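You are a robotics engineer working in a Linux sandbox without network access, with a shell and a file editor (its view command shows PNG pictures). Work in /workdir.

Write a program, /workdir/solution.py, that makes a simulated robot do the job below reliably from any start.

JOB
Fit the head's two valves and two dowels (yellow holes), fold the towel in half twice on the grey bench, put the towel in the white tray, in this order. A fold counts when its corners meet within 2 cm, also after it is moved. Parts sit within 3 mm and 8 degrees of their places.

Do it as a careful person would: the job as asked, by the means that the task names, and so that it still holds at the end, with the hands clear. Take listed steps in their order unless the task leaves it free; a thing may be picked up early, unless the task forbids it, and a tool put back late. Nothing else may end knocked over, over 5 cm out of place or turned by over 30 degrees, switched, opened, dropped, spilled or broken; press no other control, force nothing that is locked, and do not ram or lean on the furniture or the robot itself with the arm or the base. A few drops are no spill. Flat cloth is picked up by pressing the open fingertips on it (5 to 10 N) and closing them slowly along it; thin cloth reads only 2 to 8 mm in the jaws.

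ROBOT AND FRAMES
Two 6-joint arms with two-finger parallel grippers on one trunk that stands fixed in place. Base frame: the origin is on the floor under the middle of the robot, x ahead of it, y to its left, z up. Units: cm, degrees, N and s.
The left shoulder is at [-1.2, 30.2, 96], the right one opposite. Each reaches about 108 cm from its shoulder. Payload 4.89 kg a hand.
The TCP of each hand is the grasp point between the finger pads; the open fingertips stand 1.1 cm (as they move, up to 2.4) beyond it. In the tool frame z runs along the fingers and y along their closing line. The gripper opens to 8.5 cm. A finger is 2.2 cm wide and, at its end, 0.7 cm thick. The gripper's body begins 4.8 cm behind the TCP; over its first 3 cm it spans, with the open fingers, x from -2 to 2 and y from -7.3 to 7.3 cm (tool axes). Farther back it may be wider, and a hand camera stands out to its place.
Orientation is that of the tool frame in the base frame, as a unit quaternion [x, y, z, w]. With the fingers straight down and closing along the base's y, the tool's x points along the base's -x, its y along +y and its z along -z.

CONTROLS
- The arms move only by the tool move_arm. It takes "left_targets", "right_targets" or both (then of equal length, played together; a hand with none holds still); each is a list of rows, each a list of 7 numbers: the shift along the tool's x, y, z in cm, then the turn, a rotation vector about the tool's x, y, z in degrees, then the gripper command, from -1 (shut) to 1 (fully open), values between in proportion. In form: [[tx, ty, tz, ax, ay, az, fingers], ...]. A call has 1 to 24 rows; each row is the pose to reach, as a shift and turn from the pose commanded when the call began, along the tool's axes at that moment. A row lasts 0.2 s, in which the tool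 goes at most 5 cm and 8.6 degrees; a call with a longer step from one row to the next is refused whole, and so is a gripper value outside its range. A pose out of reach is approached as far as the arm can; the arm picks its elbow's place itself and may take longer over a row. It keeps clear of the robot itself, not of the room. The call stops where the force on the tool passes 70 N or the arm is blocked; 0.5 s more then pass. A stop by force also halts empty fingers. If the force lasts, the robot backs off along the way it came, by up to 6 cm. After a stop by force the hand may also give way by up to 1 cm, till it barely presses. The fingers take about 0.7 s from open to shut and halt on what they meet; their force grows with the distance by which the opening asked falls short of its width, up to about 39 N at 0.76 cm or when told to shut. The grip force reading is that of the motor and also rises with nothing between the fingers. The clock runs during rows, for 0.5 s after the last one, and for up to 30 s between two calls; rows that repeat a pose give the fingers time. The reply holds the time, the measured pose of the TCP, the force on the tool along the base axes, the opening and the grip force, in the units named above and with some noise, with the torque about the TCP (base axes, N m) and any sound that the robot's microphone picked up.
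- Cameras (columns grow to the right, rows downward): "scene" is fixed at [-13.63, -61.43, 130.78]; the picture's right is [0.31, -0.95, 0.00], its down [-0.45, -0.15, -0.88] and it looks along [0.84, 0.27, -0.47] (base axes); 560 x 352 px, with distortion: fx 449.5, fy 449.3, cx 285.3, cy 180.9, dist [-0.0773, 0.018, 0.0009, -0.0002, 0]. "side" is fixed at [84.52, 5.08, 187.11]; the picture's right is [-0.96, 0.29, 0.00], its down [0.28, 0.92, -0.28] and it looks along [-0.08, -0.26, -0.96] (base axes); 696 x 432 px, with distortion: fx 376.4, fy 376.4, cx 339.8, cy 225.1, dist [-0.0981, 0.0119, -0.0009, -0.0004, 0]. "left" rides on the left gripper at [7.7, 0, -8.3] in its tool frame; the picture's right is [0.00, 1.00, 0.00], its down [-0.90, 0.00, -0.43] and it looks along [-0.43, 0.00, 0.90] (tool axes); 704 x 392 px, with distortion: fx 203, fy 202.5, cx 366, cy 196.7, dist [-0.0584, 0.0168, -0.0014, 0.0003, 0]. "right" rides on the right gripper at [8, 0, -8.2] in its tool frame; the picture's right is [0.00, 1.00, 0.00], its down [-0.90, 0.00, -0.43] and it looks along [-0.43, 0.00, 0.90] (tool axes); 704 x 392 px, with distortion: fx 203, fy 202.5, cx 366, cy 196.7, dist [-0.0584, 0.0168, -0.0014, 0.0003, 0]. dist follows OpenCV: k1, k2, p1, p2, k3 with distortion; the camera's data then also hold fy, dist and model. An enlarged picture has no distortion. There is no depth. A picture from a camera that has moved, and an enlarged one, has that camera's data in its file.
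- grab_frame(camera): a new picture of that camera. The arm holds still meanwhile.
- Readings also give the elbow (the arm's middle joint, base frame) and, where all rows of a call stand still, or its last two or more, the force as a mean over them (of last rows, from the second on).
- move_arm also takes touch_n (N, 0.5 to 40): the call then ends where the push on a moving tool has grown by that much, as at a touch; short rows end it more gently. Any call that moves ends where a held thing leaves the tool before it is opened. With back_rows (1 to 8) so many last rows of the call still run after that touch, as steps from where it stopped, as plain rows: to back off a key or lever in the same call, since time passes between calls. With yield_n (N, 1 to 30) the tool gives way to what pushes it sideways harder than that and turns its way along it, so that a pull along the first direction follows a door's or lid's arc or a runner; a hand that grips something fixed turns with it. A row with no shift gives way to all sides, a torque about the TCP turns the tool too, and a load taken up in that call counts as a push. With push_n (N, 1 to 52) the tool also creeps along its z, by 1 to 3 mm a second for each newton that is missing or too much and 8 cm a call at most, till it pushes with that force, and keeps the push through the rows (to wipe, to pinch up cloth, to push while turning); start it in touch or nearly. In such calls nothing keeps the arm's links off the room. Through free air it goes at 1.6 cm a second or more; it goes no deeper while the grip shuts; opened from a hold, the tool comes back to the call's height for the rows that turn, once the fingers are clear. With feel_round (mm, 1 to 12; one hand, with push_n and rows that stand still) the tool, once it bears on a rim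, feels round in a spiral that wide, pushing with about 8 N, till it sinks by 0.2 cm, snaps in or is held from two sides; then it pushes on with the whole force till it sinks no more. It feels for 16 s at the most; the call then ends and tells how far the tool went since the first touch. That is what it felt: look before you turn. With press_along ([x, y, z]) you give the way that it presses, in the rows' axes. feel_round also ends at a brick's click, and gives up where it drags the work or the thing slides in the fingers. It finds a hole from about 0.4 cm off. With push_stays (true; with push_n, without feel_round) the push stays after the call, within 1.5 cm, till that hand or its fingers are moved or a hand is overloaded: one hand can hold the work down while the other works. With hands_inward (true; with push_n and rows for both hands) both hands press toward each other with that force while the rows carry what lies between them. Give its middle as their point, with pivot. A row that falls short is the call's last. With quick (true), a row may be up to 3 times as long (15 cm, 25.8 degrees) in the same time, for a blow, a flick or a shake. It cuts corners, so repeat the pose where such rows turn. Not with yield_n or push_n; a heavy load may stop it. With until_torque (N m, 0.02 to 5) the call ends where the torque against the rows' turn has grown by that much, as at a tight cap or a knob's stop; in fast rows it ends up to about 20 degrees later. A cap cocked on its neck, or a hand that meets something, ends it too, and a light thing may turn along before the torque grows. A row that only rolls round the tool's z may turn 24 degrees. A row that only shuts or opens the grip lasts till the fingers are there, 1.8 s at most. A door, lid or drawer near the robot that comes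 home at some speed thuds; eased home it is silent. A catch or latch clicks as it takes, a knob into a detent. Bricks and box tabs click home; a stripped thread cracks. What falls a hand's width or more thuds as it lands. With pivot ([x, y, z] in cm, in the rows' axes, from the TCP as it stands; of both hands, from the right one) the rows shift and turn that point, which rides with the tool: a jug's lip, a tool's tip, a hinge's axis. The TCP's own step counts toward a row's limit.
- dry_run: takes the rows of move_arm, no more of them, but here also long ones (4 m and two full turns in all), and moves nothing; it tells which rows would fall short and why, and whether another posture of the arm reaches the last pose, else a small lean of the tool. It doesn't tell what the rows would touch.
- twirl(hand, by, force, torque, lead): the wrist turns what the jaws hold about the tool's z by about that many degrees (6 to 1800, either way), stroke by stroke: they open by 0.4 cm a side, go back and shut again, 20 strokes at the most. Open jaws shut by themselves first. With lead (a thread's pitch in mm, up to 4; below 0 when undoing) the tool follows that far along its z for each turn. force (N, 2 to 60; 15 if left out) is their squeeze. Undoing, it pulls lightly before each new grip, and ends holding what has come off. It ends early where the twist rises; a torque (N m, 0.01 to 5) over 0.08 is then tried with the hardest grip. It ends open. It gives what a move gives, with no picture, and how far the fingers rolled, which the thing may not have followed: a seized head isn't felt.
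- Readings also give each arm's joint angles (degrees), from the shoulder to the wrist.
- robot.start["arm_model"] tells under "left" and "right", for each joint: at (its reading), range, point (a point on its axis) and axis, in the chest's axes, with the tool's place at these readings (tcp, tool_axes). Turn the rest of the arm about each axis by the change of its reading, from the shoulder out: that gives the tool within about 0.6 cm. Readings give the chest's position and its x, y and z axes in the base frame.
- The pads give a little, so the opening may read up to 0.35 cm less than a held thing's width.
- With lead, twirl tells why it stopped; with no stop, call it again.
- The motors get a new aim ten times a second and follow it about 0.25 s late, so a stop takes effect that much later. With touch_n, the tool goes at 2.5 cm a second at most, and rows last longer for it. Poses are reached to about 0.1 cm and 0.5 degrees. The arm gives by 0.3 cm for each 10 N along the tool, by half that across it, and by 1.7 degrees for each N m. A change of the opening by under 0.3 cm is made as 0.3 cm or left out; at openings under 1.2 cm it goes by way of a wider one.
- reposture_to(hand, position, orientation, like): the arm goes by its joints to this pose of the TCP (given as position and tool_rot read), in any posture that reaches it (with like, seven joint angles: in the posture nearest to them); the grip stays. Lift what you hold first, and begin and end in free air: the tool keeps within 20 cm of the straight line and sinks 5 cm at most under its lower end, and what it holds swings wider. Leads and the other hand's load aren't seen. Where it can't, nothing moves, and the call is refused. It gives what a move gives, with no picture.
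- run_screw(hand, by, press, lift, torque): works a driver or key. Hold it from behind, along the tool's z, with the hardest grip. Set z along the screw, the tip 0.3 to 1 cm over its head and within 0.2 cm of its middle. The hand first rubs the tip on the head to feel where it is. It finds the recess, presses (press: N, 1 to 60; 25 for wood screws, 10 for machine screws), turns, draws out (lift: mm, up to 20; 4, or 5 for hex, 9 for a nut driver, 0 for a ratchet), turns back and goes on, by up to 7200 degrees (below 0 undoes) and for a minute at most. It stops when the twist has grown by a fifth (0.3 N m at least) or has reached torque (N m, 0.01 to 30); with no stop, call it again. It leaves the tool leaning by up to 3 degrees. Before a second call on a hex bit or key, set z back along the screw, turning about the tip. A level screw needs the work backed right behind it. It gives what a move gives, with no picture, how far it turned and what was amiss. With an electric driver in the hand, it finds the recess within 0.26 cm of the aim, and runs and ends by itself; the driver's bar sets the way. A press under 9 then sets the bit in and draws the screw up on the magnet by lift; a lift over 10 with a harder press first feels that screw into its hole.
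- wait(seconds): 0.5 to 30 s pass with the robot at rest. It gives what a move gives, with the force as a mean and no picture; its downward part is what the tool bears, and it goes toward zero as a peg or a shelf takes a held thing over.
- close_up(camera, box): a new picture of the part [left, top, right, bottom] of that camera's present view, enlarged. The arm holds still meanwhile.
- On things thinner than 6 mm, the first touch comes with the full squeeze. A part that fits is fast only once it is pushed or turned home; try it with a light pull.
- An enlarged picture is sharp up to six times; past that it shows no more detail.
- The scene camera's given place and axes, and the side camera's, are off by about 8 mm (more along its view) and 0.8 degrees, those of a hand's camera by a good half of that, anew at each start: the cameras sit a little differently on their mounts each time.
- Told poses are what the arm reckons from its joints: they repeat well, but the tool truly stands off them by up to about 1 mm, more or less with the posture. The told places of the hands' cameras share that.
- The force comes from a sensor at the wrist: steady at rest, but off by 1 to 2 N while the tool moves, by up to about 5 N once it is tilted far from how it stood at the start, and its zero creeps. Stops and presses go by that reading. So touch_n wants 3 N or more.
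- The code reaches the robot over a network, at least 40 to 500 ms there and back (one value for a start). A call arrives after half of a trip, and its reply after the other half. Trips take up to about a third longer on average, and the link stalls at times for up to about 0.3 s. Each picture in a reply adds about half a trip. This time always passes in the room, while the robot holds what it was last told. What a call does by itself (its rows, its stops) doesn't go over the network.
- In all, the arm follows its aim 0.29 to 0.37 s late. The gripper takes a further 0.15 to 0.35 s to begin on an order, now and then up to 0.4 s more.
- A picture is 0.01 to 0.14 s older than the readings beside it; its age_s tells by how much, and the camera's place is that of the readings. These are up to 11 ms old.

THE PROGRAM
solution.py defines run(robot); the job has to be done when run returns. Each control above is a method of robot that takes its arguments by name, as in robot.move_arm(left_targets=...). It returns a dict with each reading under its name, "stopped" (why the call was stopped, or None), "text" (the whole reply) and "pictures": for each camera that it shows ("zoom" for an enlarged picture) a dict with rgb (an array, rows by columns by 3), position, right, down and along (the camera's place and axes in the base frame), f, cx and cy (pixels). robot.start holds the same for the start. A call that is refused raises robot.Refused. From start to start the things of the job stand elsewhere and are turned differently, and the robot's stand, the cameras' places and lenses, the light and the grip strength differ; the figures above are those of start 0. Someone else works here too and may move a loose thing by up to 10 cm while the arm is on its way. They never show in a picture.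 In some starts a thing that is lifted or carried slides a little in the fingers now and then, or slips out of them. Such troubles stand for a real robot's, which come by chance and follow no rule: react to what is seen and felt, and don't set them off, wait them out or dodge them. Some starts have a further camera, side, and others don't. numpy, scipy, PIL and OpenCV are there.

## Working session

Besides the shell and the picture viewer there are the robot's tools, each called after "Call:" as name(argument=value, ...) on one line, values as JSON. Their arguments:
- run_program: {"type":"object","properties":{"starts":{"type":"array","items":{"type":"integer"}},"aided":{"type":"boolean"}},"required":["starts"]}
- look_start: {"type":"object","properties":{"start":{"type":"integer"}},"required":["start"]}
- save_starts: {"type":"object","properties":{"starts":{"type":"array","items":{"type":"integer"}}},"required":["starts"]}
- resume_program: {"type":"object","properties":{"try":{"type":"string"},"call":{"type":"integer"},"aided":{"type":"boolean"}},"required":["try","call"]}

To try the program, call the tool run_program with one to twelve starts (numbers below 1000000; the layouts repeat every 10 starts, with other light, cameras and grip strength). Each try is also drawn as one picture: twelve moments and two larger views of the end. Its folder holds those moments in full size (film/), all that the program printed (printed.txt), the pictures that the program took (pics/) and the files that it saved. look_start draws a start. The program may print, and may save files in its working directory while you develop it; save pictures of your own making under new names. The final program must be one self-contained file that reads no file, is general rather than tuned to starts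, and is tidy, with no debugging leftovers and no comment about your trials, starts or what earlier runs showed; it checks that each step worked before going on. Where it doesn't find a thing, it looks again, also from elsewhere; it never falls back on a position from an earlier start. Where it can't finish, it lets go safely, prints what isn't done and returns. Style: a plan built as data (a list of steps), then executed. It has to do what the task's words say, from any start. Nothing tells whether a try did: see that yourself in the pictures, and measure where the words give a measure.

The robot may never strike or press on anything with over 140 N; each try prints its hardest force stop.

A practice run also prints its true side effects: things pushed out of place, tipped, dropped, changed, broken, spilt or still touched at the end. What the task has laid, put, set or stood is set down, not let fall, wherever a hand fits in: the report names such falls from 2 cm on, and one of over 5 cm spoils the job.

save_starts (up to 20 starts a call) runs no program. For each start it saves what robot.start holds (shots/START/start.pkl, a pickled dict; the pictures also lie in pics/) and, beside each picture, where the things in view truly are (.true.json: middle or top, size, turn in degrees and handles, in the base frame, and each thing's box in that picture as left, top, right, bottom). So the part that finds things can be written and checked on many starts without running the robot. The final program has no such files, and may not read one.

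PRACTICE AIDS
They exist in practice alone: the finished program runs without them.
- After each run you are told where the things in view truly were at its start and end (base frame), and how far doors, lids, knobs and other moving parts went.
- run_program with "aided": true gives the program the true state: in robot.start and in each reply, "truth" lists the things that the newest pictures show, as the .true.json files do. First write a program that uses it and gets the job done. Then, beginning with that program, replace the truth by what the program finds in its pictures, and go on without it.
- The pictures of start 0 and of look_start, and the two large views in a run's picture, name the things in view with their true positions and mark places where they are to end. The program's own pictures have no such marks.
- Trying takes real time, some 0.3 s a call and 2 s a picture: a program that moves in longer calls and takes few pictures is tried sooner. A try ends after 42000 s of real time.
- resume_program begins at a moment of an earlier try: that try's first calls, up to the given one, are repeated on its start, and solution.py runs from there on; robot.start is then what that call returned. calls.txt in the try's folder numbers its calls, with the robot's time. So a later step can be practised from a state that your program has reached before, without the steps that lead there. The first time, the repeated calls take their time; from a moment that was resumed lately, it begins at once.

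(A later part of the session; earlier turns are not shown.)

View /tmp/m.png

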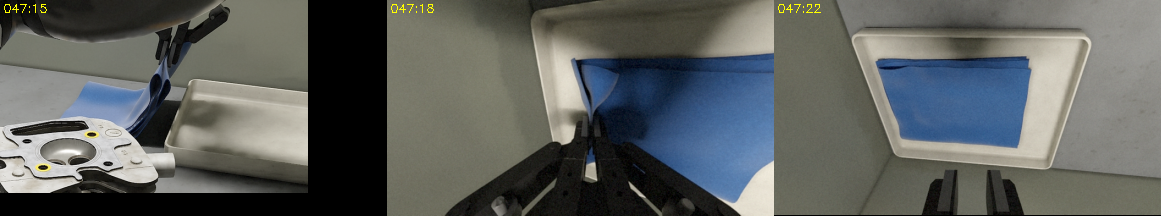

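```bash
cd /workdir
cat src/60_fitting.py; sed -n 1,75p src/54_parts.py
```

```text
# ---------------------------------------------------------------- fitting valves and dowels

Hold = namedtuple("Hold", "slant swing depth side")
STEM_SLANT = 55
HOVER = 3.5
FOR_MOVING_ONLY = 10.0


def width_at(part, hold):
    return 2 * (part.kind.top_radius if hold.depth < part.kind.shank else part.kind.radius)


def jaw_for(part, hold):
    return width_at(part, hold) + 0.75


def stands(part):
    return part.axis[2] < -0.9


def hold_pose(part, hold):
    """The pose in which the fingers close on a part, and how far they reach past its axis.

    They meet it at a depth under its top and at a slant to its axis, swung about that axis,
    with the camera on the side of its top (1) or of its tip (-1).
    """
    inward = heading(0) if stands(part) else unit(part.axis * part.axis[2] - UP)
    inward = turn(hold.swing * part.axis) @ inward
    cos, sin, _ = heading(hold.slant)
    along, outward = cos * part.axis + sin * inward, hold.side * (cos * inward - sin * part.axis)
    axes = np.c_[outward, cross(along, outward), along]
    place = part.at(hold.depth)
    floor = part.tip[2] if stands(part) else part.top[2] - part.kind.top_radius
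    lowest = place[2] - np.abs(axes[2, :2]) @ [1.1, jaw_for(part, hold) / 2 + 0.68]
    bite = min(0.3, (floor + 0.06 - lowest) / along[2])
    return pose_from(place + bite * along, axes), bite


def holds_for(part):
    """Ways to hold a part, each with its cost."""
    if stands(part):
        return [(0.04 * slant + 0.3 * (side < 0), Hold(slant, swing, 0.35 - 0.012 * slant, side))
                for slant in (0, 8, 16, 24, 32) for swing in range(0, 360, 15) for side in (1, -1)]
    if part.kind == DOWEL:
        return [(0.05 * abs(swing), Hold(50, swing, 0.0, 1)) for swing in (0, 10, -10)]
    holds = [(0.03 * abs(swing), Hold(STEM_SLANT, swing, part.kind.shank + 1.4, 1)) for swing in (0, 8, -8, 16, -16)]
    for slant, swing, side in itertools.product(range(52, 125, 6), range(-40, 41, 4), (1, -1)):
        cost = FOR_MOVING_ONLY + 0.02 * abs(swing) + 0.01 * abs(slant - 82) + 0.5 * (side < 0)
        holds += [(cost + 0.2 * farther, Hold(slant, swing, 4.1 - 0.02 * slant + farther, side)) for farther in (0, 1, 2, 3.5)]
        holds += [(cost + 1.0, Hold(slant, swing, at_rim, side)) for at_rim in (-0.4, 0.5)]
    return holds


def best_hold(rig, part):
    """The cheapest hold for which the hand has room, with its cost."""
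    arm, things, best = rig.arms[RIGHT], rig.surroundings(RIGHT, ["bench"]), (np.inf, None)
    for cost, hold in sorted(holds_for(part)):
        if cost + 0.3 > best[0]:
            break
        (pose, bite), jaw = hold_pose(part, hold), jaw_for(part, hold)
        if bite < (0.25 if hold.depth < part.kind.shank else 0.15 - 0.6 * abs(heading(hold.slant)[0])):
            continue
        pose = arm.unwound(pose)
        room = min(arm.clearance(shifted(pose, rise * UP), jaw, things) for rise in (0.0, HOVER))
        if room > 0.05 and arm.clearance(pose, jaw, [ROOM["bench"]]) > -0.1:
            best = min(best, (cost + 0.5 / min(room, 1.5) + 0.002 * abs(pose[5]), hold), key=lambda pair: pair[0])
    return best


def bringing(pose, held, goal, spin):
    """The pose at which the held part lies like the goal, with the hand turned by spin about the vertical."""
    axis = turn(spin * UP) @ held.axis
    change = turn(angle_between(axis, goal.axis) * unit(cross(axis, goal.axis))) @ turn(spin * UP)
    return pose_from(goal.tip + change @ (pose[:3] - held.tip), change @ axes_of(pose))


def measured(views, part, kinds):
    """The part as close views show it, and how well they show it."""
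    for blur, slides in ((0.1, (0.0, -0.5, 0.5)), (0.035, (0.0,))):
        edges = Edges(views, part.middle, blur)
        if stands(part):
            part, score = edges.fit_standing(part, 2 * blur)
            continue
        starts = [Part(kind, at_height(part.at(slide), part.top[2] + kind.top_radius - part.kind.top_radius), part.axis)
                  for kind in kinds for slide in slides]
        part, score = max((edges.fit_lying(start, 2 * blur) for start in starts),
                          key=lambda fit: fit[1] + 0.2 * fit[0].kind.top_radius)
    return part, score


def single_out(scene, guesses, kinds):
    """The first of the guessed parts that close views confirm, and those views."""
    for guess in guesses:
        views = []
        for wish in ((0.25, 0.0, -1.0), 0.6 * guess.axis - UP):
            views.append(scene.rig.inspect(RIGHT, guess.spheres()[::2, :3], 24, wish, views))
        part, score = measured(views, guess, kinds)
        note("close", part, score)
        scene.avoid_all_but(guess)
        if score > 0.36:
            return part, views
    raise Setback("no part is where one seemed to be")


def check_held(scene):
    """Makes sure that the part is still in the fingers, and sees whether it has slid in them."""
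    rig, part = scene.rig, scene.held()
    if rig.opening(RIGHT) < 2 * part.kind.radius - 0.25:
        raise Setback(f"the {part.kind.name} is not in the fingers")
    pose = rig.pose(RIGHT)
    axes, view = axes_of(pose), rig.zoom(RIGHT, part.at(1.0), 2.2)

    def slid(values):
        change = turn(10 * values[3] * axes[:, 1])
        return Part(part.kind, pose[:3] + change @ (part.top - pose[:3]) + axes @ values[:3], change @ part.axis)

    values = np.zeros(4)
    for blur in (0.08, 0.03):
        edges = Edges([view], part.top, blur, (0.0, 1.0, 0.4))
        values, score = climb(lambda v: edges.score(slid(v)) - 0.1 * length(v), values, np.full(4, 2 * blur))
    _, unmoved = climb(lambda v: edges.score(slid([*v, 0.0])) - 3.0 * length(v) ** 2, np.zeros(3), np.full(3, 0.04))
    note("in hand", part, score, unmoved, values, edges.agreement(slid(values)))
    if score > unmoved + 0.12:
        scene.note_held(slid(values * [1, 0, 1, 1]))
        note("SLID", scene.held())


def pick(scene, part, views, kinds):
    """Takes a part up. Tells whether it can be fitted as it is held."""
    rig = scene.rig
    cost, hold = best_hold(rig, part)
    note("hold", None, cost, hold)
    if hold is None:
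        raise Setback(f"the hand has no room at the {part.kind.name}")
    rig.travel(RIGHT, shifted(hold_pose(part, hold)[0], HOVER * UP), opening=jaw_for(part, hold))
    view = rig.zoom(RIGHT, part.at(1.5), 1.5 + 0.3 * part.kind.length)
    seen, _ = measured([view, *views], part, kinds)
    shown = Edges([view], seen.middle, 0.07).agreement(seen)[:2].max()
    note("last", seen, shown)
    if shown < 0.25:
        raise Setback(f"the {part.kind.name} has moved")
    if seen.kind != part.kind:
        return pick(scene, seen, [view, *views], [seen.kind])
    part, (pose, _) = seen, hold_pose(seen, hold)
    rig.move(RIGHT, shifted(pose, 2.5 * UP), pose, step=0.4, touch_n=4)
    if length(rig.pose(RIGHT)[:3] - pose[:3]) > 0.3:
        raise Setback(f"something is in the way at the {part.kind.name}")
    note("down", None, rig.pose(RIGHT) - pose, rig.force(RIGHT))
    if abs(rig.grip(RIGHT, 0.0) - width_at(part, hold)) > 0.3:
        note("missed", None, rig.opening(RIGHT))
        rig.grip(RIGHT, jaw_for(part, hold))
        raise Setback(f"the fingers missed the {part.kind.name}")
    pose = rig.pose(RIGHT)
    between_pads = np.eye(3) - np.outer(*[axes_of(pose)[:, 1]] * 2)
    scene.note_held(Part(part.kind, pose[:3] + between_pads @ (part.top - pose[:3]), between_pads @ part.axis))
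    rig.shift(RIGHT, HOVER * UP, step=0.4)
    check_held(scene)
    return hold.slant == STEM_SLANT


def let_go(scene, gap, away):
    rig = scene.rig
    rig.grip(RIGHT, rig.opening(RIGHT) + gap)
    scene.note_held(None)
    clear = shifted(rig.pose(RIGHT), away)
    if rig.move(RIGHT, clear, step=0.4):
        rig.move(RIGHT, clear, step=0.4)


def free_place(scene):
    """Where and how the held part can be laid so that the hand can take it as it has to for fitting."""
    rig, arm, held = scene.rig, scene.rig.arms[RIGHT], scene.held()
    things = rig.surroundings(RIGHT, ["bench"])
    places = at_height(Chart(BENCH_LOW + 9, BENCH_HIGH - 9, 1 / 3).places.reshape(-1, 2), BENCH + 1)
    rooms = np.min([thing.distance(places) for thing in things], axis=0)
    order = np.argsort(np.linalg.norm(places - held.middle, axis=1) - 5 * np.minimum(rooms, 10.0))
    for needed, k, spin in itertools.product((1.8, 0.7), order[rooms[order] > 5.0], sorted(range(-180, 180, 30), key=abs)):
        yaw = bearing(held.axis) + spin
        goal, *rolled = [Part.lying(held.kind, places[k] - held.kind.length / 2 * heading(yaw + roll), yaw + roll)
                         for roll in (0, -12, 12)]
        poses = [bringing(rig.pose(RIGHT), held, goal, spin)]
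        poses += [hold_pose(part, Hold(STEM_SLANT, 0, part.kind.shank + 1.4, 1))[0] for part in rolled]
        if all(arm.clearance(arm.unwound(shifted(pose, rise * UP)), rig.opening(RIGHT) + 0.8, things) > needed
               for pose in poses for rise in (0.0, HOVER)):
            return goal, poses[0]
    raise Setback(f"there is no free place for the {held.kind.name}")


def lay_aside(scene):
    rig = scene.rig
    goal, pose = free_place(scene)
    rig.travel(RIGHT, shifted(pose, HOVER * UP))
    check_held(scene)
    rig.move(RIGHT, bringing(rig.pose(RIGHT), scene.held(), goal, 0.0), step=0.3, touch_n=4)
    note("laid", goal, rig.pose(RIGHT) - pose)
    let_go(scene, 0.8, HOVER * UP)
    return goal


def upright_over(scene, bore, spin=0.0):
    """The pose at which the held part stands with its tip at the mouth of a bore."""
    held = scene.held()
    goal = Part(held.kind, scene.head.mouth(bore) + held.kind.length * UP, -UP)
    return scene.rig.arms[RIGHT].unwound(bringing(scene.rig.pose(RIGHT), held, goal, spin))


def approach(scene, bore, rise):
    """Brings the held part upright near its bore, with the yellow holes in view."""
    rig = scene.rig
    outward = unit(at_height(scene.head.mouth(bore) - scene.head.middle, 0.0))
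    choices = []
    for spin in range(-180, 180, 10):
        pose = upright_over(scene, bore, spin)
        camera_side = unit(at_height(axes_of(pose)[:, 0], 0.0))
        lookout = shifted(pose, rise + 1.5 * UP - 4.5 * camera_side)
        if min(rig.clearance(RIGHT, np.r_[end[:5], end[5] + turned], 1.5, ["head", "pipe", *scene.fitted])
               for end in (shifted(pose, -2 * UP), lookout) for turned in (-6, 6)) > 1.5:
            wished = 1.0 if scene.held().kind in VALVES else -0.5
            choices.append((abs(camera_side @ outward - wished) + 0.003 * abs(pose[5]), lookout))
    lookout = rig.first_free(RIGHT, choices, 1.0, 1.0)
    rig.travel(RIGHT, lookout)
    scene.follow_head()
    if length(rig.pose(RIGHT)[:3] - lookout[:3]) > 1.0:
        raise Setback("the head has moved")
    check_held(scene)


def find_bore(rig, pose, depth, push):
    """Feels for a bore's mouth with the held part's tip, round the pose at which it should be there."""
    down = [float(v) for v in -rig.tool(RIGHT)[1][2]]
    for attempt, width in enumerate((3, 3, 3, 4, 6)):
        aim = shifted(pose, 0.1 * bool(attempt) * heading(120 * attempt))
        rig.move(RIGHT, shifted(aim, 0.3 * UP), step=0.3)
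        rig.move(RIGHT, shifted(aim, -1.5 * depth * UP), step=0.12, touch_n=4)
        note("touch", None, rig.pose(RIGHT) - pose, rig.force(RIGHT))
        for manner in ({"yield_n": 2}, {"feel_round": width}):
            if rig.pose(RIGHT)[2] > pose[2] - depth:
                rig.stand(RIGHT, 8, press_along=down, push_n=push, **manner)
                note("felt", None, rig.pose(RIGHT) - pose, rig.force(RIGHT))
        if rig.pose(RIGHT)[2] < pose[2] - depth:
            return True
        rig.shift(RIGHT, (pose[2] + 0.3 - rig.pose(RIGHT)[2]) * UP, step=0.3)
    return False


def insert(scene, bore):
    """Sets the held part into its bore and lets go of it."""
    rig, kind = scene.rig, scene.held().kind
    rise = (DECK + 2.0 - scene.head.mouth(bore)[2]) * UP
    approach(scene, bore, rise)
    pose = upright_over(scene, bore)
    if rig.move(RIGHT, shifted(pose, rise), step=1.5) or rig.move(RIGHT, shifted(pose, 0.6 * UP), step=0.5, touch_n=4):
        raise Setback(f"the {kind.name} did not get to its bore")
    if not find_bore(rig, pose, *((0.9, 7) if kind in VALVES else (0.3, 16))):
        rig.move(RIGHT, shifted(pose, rise), step=0.5)
        raise Setback(f"the {kind.name} did not find its bore")
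    let_go(scene, 0.4, -5.0 * axes_of(pose)[:, 2])
    rig.shift(RIGHT, 3.0 * UP)


def press_home(scene, kind, bore):
    """Presses on a part with the shut fingertips, harder and harder, till it is down at its place."""
    rig, top = scene.rig, scene.seated(kind, bore).top
    if kind in VALVES:
        top = top + 0.2 * unit(at_height(scene.head.middle - top, 0.0))
    above = make_pose(at_height(top, DECK + 4.5), yaw=wrap(2 * bearing(scene.head.middle - top) + 180) / 2)
    rig.travel(RIGHT, above, opening=0.0)
    rig.move(RIGHT, np.r_[top - 0.5 * UP, above[3:]], step=0.25, touch_n=4)
    note("press touch", None, rig.pose(RIGHT)[2] - top[2], rig.force(RIGHT))
    for force in (6, 12) if kind in VALVES else (12, 25, 38, 50):
        rig.stand(RIGHT, 10, push_n=force, yield_n=2)
        proud = rig.pose(RIGHT)[2] - top[2]
        note("pressed", None, proud, rig.force(RIGHT))
        if proud < 0.12:
            break
    rig.stand(RIGHT, 6, push_n=3, yield_n=2)
    rig.move(RIGHT, above, step=1.0)
    if abs(proud) > 0.28:
        raise Setback(f"the {kind.name} is not at the height of its place")


def look_at_seat(scene, kind, bore):
    view = scene.rig.inspect(RIGHT, circle(scene.head.middle, 4.5, 4), 22, -UP)
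    scene.follow_head()
    part = scene.seated(kind, bore)
    note("seat", part, Edges([view], part.top, 0.04).agreement(part), [
        float(np.median(view.sample(view.smooth(1.0)[..., 1], circle(c, [0.1, 0.2, 0.3]))))
        for c in (scene.seated(BIG_VALVE, "big guide").top, scene.seated(SMALL_VALVE, "small guide").top, scene.head.place(Head.BOLT_HOLES[0]))])


def seat(scene, bore):
    kind = scene.held().kind
    insert(scene, bore)
    look_at_seat(scene, kind, bore)
    press_home(scene, kind, bore)
    scene.fitted[bore] = kind
    look_at_seat(scene, kind, bore)


def fit_valve(scene):
    kinds = [kind for kind in VALVES if kind not in scene.fitted.values()]
    if scene.held():
        guesses = [lay_aside(scene)]
    else:
        scene.survey()
        lying = scene.lying(kinds[-1])
        scene.loose += lying[:len(kinds)]
        guesses = itertools.chain(lying, scene.strayed(kinds[-1]))
    for _ in range(3):
        if pick(scene, *single_out(scene, guesses, kinds), kinds):
            return seat(scene, "big guide" if scene.held().kind == BIG_VALVE else "small guide")
        guesses = [lay_aside(scene)]
    raise Setback("the valve cannot be held as it has to be")


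def fit_dowel(scene):
    if not scene.held():
        scene.survey()
        pick(scene, *single_out(scene, scene.loose or itertools.chain(scene.lying(DOWEL), scene.strayed(DOWEL)), [DOWEL]), [DOWEL])
    seat(scene, next(bore for bore in ("first hole", "second hole") if bore not in scene.fitted))


def back_off(scene):
    """Gets the right hand clear of the work after a setback."""
    rig, held = scene.rig, scene.held()
    rig.stand(RIGHT, 3)
    if held and rig.opening(RIGHT) < 2 * held.kind.radius - 0.25:
        scene.note_held(None)
    for _ in range(4):
        if rig.clearance(RIGHT, rig.pose(RIGHT), rig.opening(RIGHT), ["side wall"]) < 1.5:
            rig.shift(RIGHT, 2.5 * UP, step=0.5)


# ---------------------------------------------------------------- finding valves and dowels

Kind = namedtuple("Kind", "name length top_radius radius shank sunk")
BIG_VALVE = Kind("big valve", 7.8, 1.365, 0.275, 1.5, 5.1)
SMALL_VALVE = Kind("small valve", 7.8, 1.165, 0.275, 1.35, 5.1)
DOWEL = Kind("dowel", 2.0, 0.45, 0.45, 0.1, 0.75)
VALVES = (BIG_VALVE, SMALL_VALVE)


class Part:
    """A valve or a dowel: the middle of its upper end and the way from there to its tip."""

    def __init__(self, kind, top, axis):
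        self.kind, self.top, self.axis = kind, np.asarray(top, float), unit(axis)
        self.middle, self.tip = self.at(kind.length / 2), self.at(kind.length)

    @classmethod
    def lying(cls, kind, place, yaw, level=BENCH):
        """The part as it rests on its side, on its tip or on the bench's front edge."""
        way = heading(yaw)
        borne = np.clip((place[0] - BENCH_LOW[0] - 0.2) / max(-way[0], 1e-3), 3.0, 7.7)
        slope = (kind.top_radius - kind.radius) / borne
        return cls(kind, at_height(place, level + kind.top_radius), way - slope * UP)

    def at(self, depth):
        return self.top + np.multiply.outer(depth, self.axis)

    def carried(self, start, end):
        """The part after the hand that holds it has gone from one pose to another."""
        change = axes_of(end) @ axes_of(start).T
        return Part(self.kind, end[:3] + change @ (self.top - start[:3]), change @ self.axis)

    def across(self, eye):
        side = unit(cross(self.axis, self.middle - eye))
        return side, cross(side, self.axis)

    def spheres(self):
        kind, (side, far) = self.kind, self.across(self.middle + [1.0, 2.0, 9.0])
        ring = circle(np.zeros(3), kind.top_radius - kind.radius, 10)[:, :2] @ [side, far]
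        points = np.vstack([self.at(np.arange(0.3, kind.length, 0.6)), self.at(0.2) + ring])
        return np.c_[points, np.full(len(points), kind.radius)]

    def edges(self, eye):
        """For the shank, the top and the tip, points on the edges that show from the eye and their directions."""
        kind, (side, far) = self.kind, self.across(eye)
        shank = self.at(np.linspace(kind.shank, kind.length - 0.2, 10))
        outward, around = COMPASS @ [side, far], COMPASS @ [far, -side]
        end = slice(3, 10) if (self.tip - eye) @ self.axis < 0 else slice(15, 22)
        return [(np.vstack([shank + kind.radius * side, shank - kind.radius * side]), self.axis),
                (self.at(0.02) + kind.top_radius * outward, around),
                (self.tip + 0.95 * kind.radius * outward[end], around[end])]


COMPASS = circle(np.zeros(3), 1.0, 24)[:, :2]


def edge_field(shade, sigma, free):
    """For each pixel the cosine and sine of twice its gradient's angle, faded where it is weak, and whether it counts."""
    right, down = (cv2.Sobel(shade, -1, *order) * (sigma / 8) for order in ((1, 0), (0, 1)))
    weight = free / ((right ** 2 + down ** 2).mean(axis=2) + 0.015 ** 2)
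    return np.dstack([(right ** 2 - down ** 2).mean(axis=2) * weight, (2 * right * down).mean(axis=2) * weight, free])


class Edges:
    """The edges in some views, at a blur in cm as seen at a place; weights tell how much a thing's edges count."""

    def __init__(self, views, place, blur, weights=(1.0, 1.0, 0.2)):
        self.views, self.weights, self.fields = views, weights, []
        for view in views:
            sigma = max(0.8, blur * view.focal[0] / length(place - view.place))
            self.fields.append(edge_field(np.log(view.smooth(sigma) + 12), sigma, view.open_part()))

    def agreement(self, thing):
        """How well each of a thing's edges shows, from -1 to 1."""
        sums = []
```

```bash
cd /workdir && for r in runs/027_start3{1,2,6,9} runs/026*; do grep -hE ' seat |press' $r/log.txt | sed -E 's/^[0-9]+ [0-9]+s //; s/< ([a-z]+) /</; s/tilt [^>]*>//; s/\[[^]]*\]$//' | tr '\n' ';' | sed 's/seat /\n/g' | cut -c1-150; done | head -50; sed -n 1,40p src/50_head.py
```

```text
big valve <l [0.12, 0.08, 0.03]  [-0.0, 0.69, 0.16] ;press touch -0.02 ;pressed -0.04 ;
big valve <l [0.13, 0.08, 0.03]  [-0.12, 0.71, 0.21] ;
small valve <[0.18, 0.07, 0.13]  [0.08, 0.6, 0.47] ;press touch -0.07 ;pressed -0.09 ;
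small valve <[0.13, 0.04, 0.13]  [0.06, 0.45, 0.25] ;
dowel <[0.08, -0.02, -0.52]  [0.36, 0.43, 0.62] ;press touch 0.56 ;pressed 0.51 ;pressed -0.05 ;
dowel <[0.11, -0.01, 0.08]  [0.52, 0.7, 0.68] ;
dowel <[0.21, 0.04, -0.12]  [0.5, 0.64, 0.61] ;press touch 0.13 ;pressed 0.1 ;
dowel <[0.16, 0.05, -0.12]  [0.4, 0.67, 0.43] ;

small valve <[0.04, 0.03, 0.03]  [-0.06, 0.66, 0.42] ;press touch -0.08 ;pressed -0.09 ;
small valve <[0.01, 0.04, 0.03]  [0.16, 0.67, 0.27] ;
big valve <l [0.06, 0.05, 0.03]  [0.01, 0.72, 0.01] ;press touch -0.09 ;pressed -0.1 ;
big valve <l [0.04, 0.06, 0.03]  [-0.08, 0.72, 0.01] ;
dowel <[-0.03, -0.06, 0.08]  [0.7, 0.71, 0.66] ;press touch -0.09 ;pressed -0.11 ;
dowel <[0.05, -0.07, 0.08]  [0.53, 0.69, 0.59] ;
dowel <[0.05, 0.03, 0.08]  [0.63, 0.7, 0.69] ;press touch -0.07 ;pressed -0.1 ;
dowel <[0.05, 0.02, 0.08]  [0.52, 0.61, 0.71] ;

small valve <[0.06, -0.02, 0.13]  [0.17, 0.64, 0.36] ;press touch -0.11 ;pressed -0.12 ;
small valve <[0.07, 0.05, 0.13]  [0.11, 0.63, 0.15] ;
big valve <l [0.07, -0.08, 0.03]  [-0.04, 0.73, 0.31] ;press touch -0.06 ;pressed -0.07 ;
big valve <l [0.09, -0.05, 0.03]  [0.1, 0.74, 0.2] ;
dowel <[0.01, 0.1, 0.08]  [0.56, 0.64, 0.67] ;press touch -0.03 ;pressed -0.05 ;
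dowel <[0.01, -0.0, 0.08]  [0.58, 0.65, 0.71] ;
dowel <[-0.06, -0.04, -0.52]  [0.5, 0.59, 0.56] ;press touch 0.52 ;pressed 0.49 ;pressed 0.22 ;pressed -0.1 ;
dowel <[-0.03, -0.04, 0.08]  [0.51, 0.73, 0.73] ;

small valve <[-0.08, 0.06, 0.13]  [0.06, 0.62, 0.41] ;press touch -0.11 ;pressed -0.12 ;
small valve <[-0.07, 0.06, 0.13]  [-0.01, 0.62, 0.43] ;
big valve <l [-0.02, 0.08, 0.03]  [-0.29, 0.67, -0.1] ;press touch -0.09 ;pressed -0.11 ;
big valve <l [-0.06, 0.07, 0.03]  [0.14, 0.72, 0.46] ;
dowel <[0.02, 0.05, -0.52]  [0.35, 0.49, 0.62] ;press touch 0.47 ;pressed 0.45 ;pressed 0.2 ;pressed -0.06 ;
dowel <[-0.08, 0.03, 0.08]  [0.58, 0.69, 0.7] ;
dowel <[-0.04, 0.08, -0.42]  [0.59, 0.55, 0.63] ;press touch 0.44 ;pressed 0.41 ;pressed -0.12 ;
dowel <[-0.06, 0.07, 0.08]  [0.69, 0.67, 0.68] ;
   [6] None {'the right forearm leant on something, up to 38 N': '', 'hardest press of base, trunk or arm so far': '38 N'};   [7] None {'the right for
# ---------------------------------------------------------------- finding the head

BENCH = 73.0
DECK = BENCH + 10.03
RING_RADIUS, RING_SPACING = 0.815, 9.08


def circle(centre, radius, count=48):
    """Points on level circles, one row of them for each radius."""
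    return centre + np.multiply.outer(radius, np.array([heading(a) for a in np.arange(count) * 360 / count]))


def fit_circle(points):
    """The centre, radius and scatter of points on a level circle."""
    flat = points[:, :2]
    *centre, rest = np.linalg.lstsq(np.c_[2 * flat, np.ones(len(flat))], (flat ** 2).sum(axis=1), rcond=None)[0]
    radii = np.linalg.norm(flat - centre, axis=1)
    return np.array([*centre, points[0, 2]]), radii.mean(), radii.std()


def outlines(mask, least=1):
    found = cv2.findContours(mask.astype(np.uint8), cv2.RETR_EXTERNAL, cv2.CHAIN_APPROX_NONE)[0]
    return sorted((line[:, 0] for line in found if len(line) >= least), key=cv2.contourArea, reverse=True)


def yellowness(view):
    """How yellow each pixel is, and whether it is as yellow as the rings round the dowel holes."""
    image = view.smooth(0.8)
    yellow = np.minimum(image[..., 0], 1.15 * image[..., 1]) - image[..., 2]
    return yellow, (yellow > 0.36 * image.max(axis=2)) & (yellow > 14)


def yellow_rings(view):
    """The centre and the outer edge's pixels of each yellow ring that shows whole."""
    yellow, mask = yellowness(view)
    rings = []
    for line in outlines(mask, 16):
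        hull = cv2.convexHull(line)[:, 0]
        if len(hull) < 6:
            continue
```

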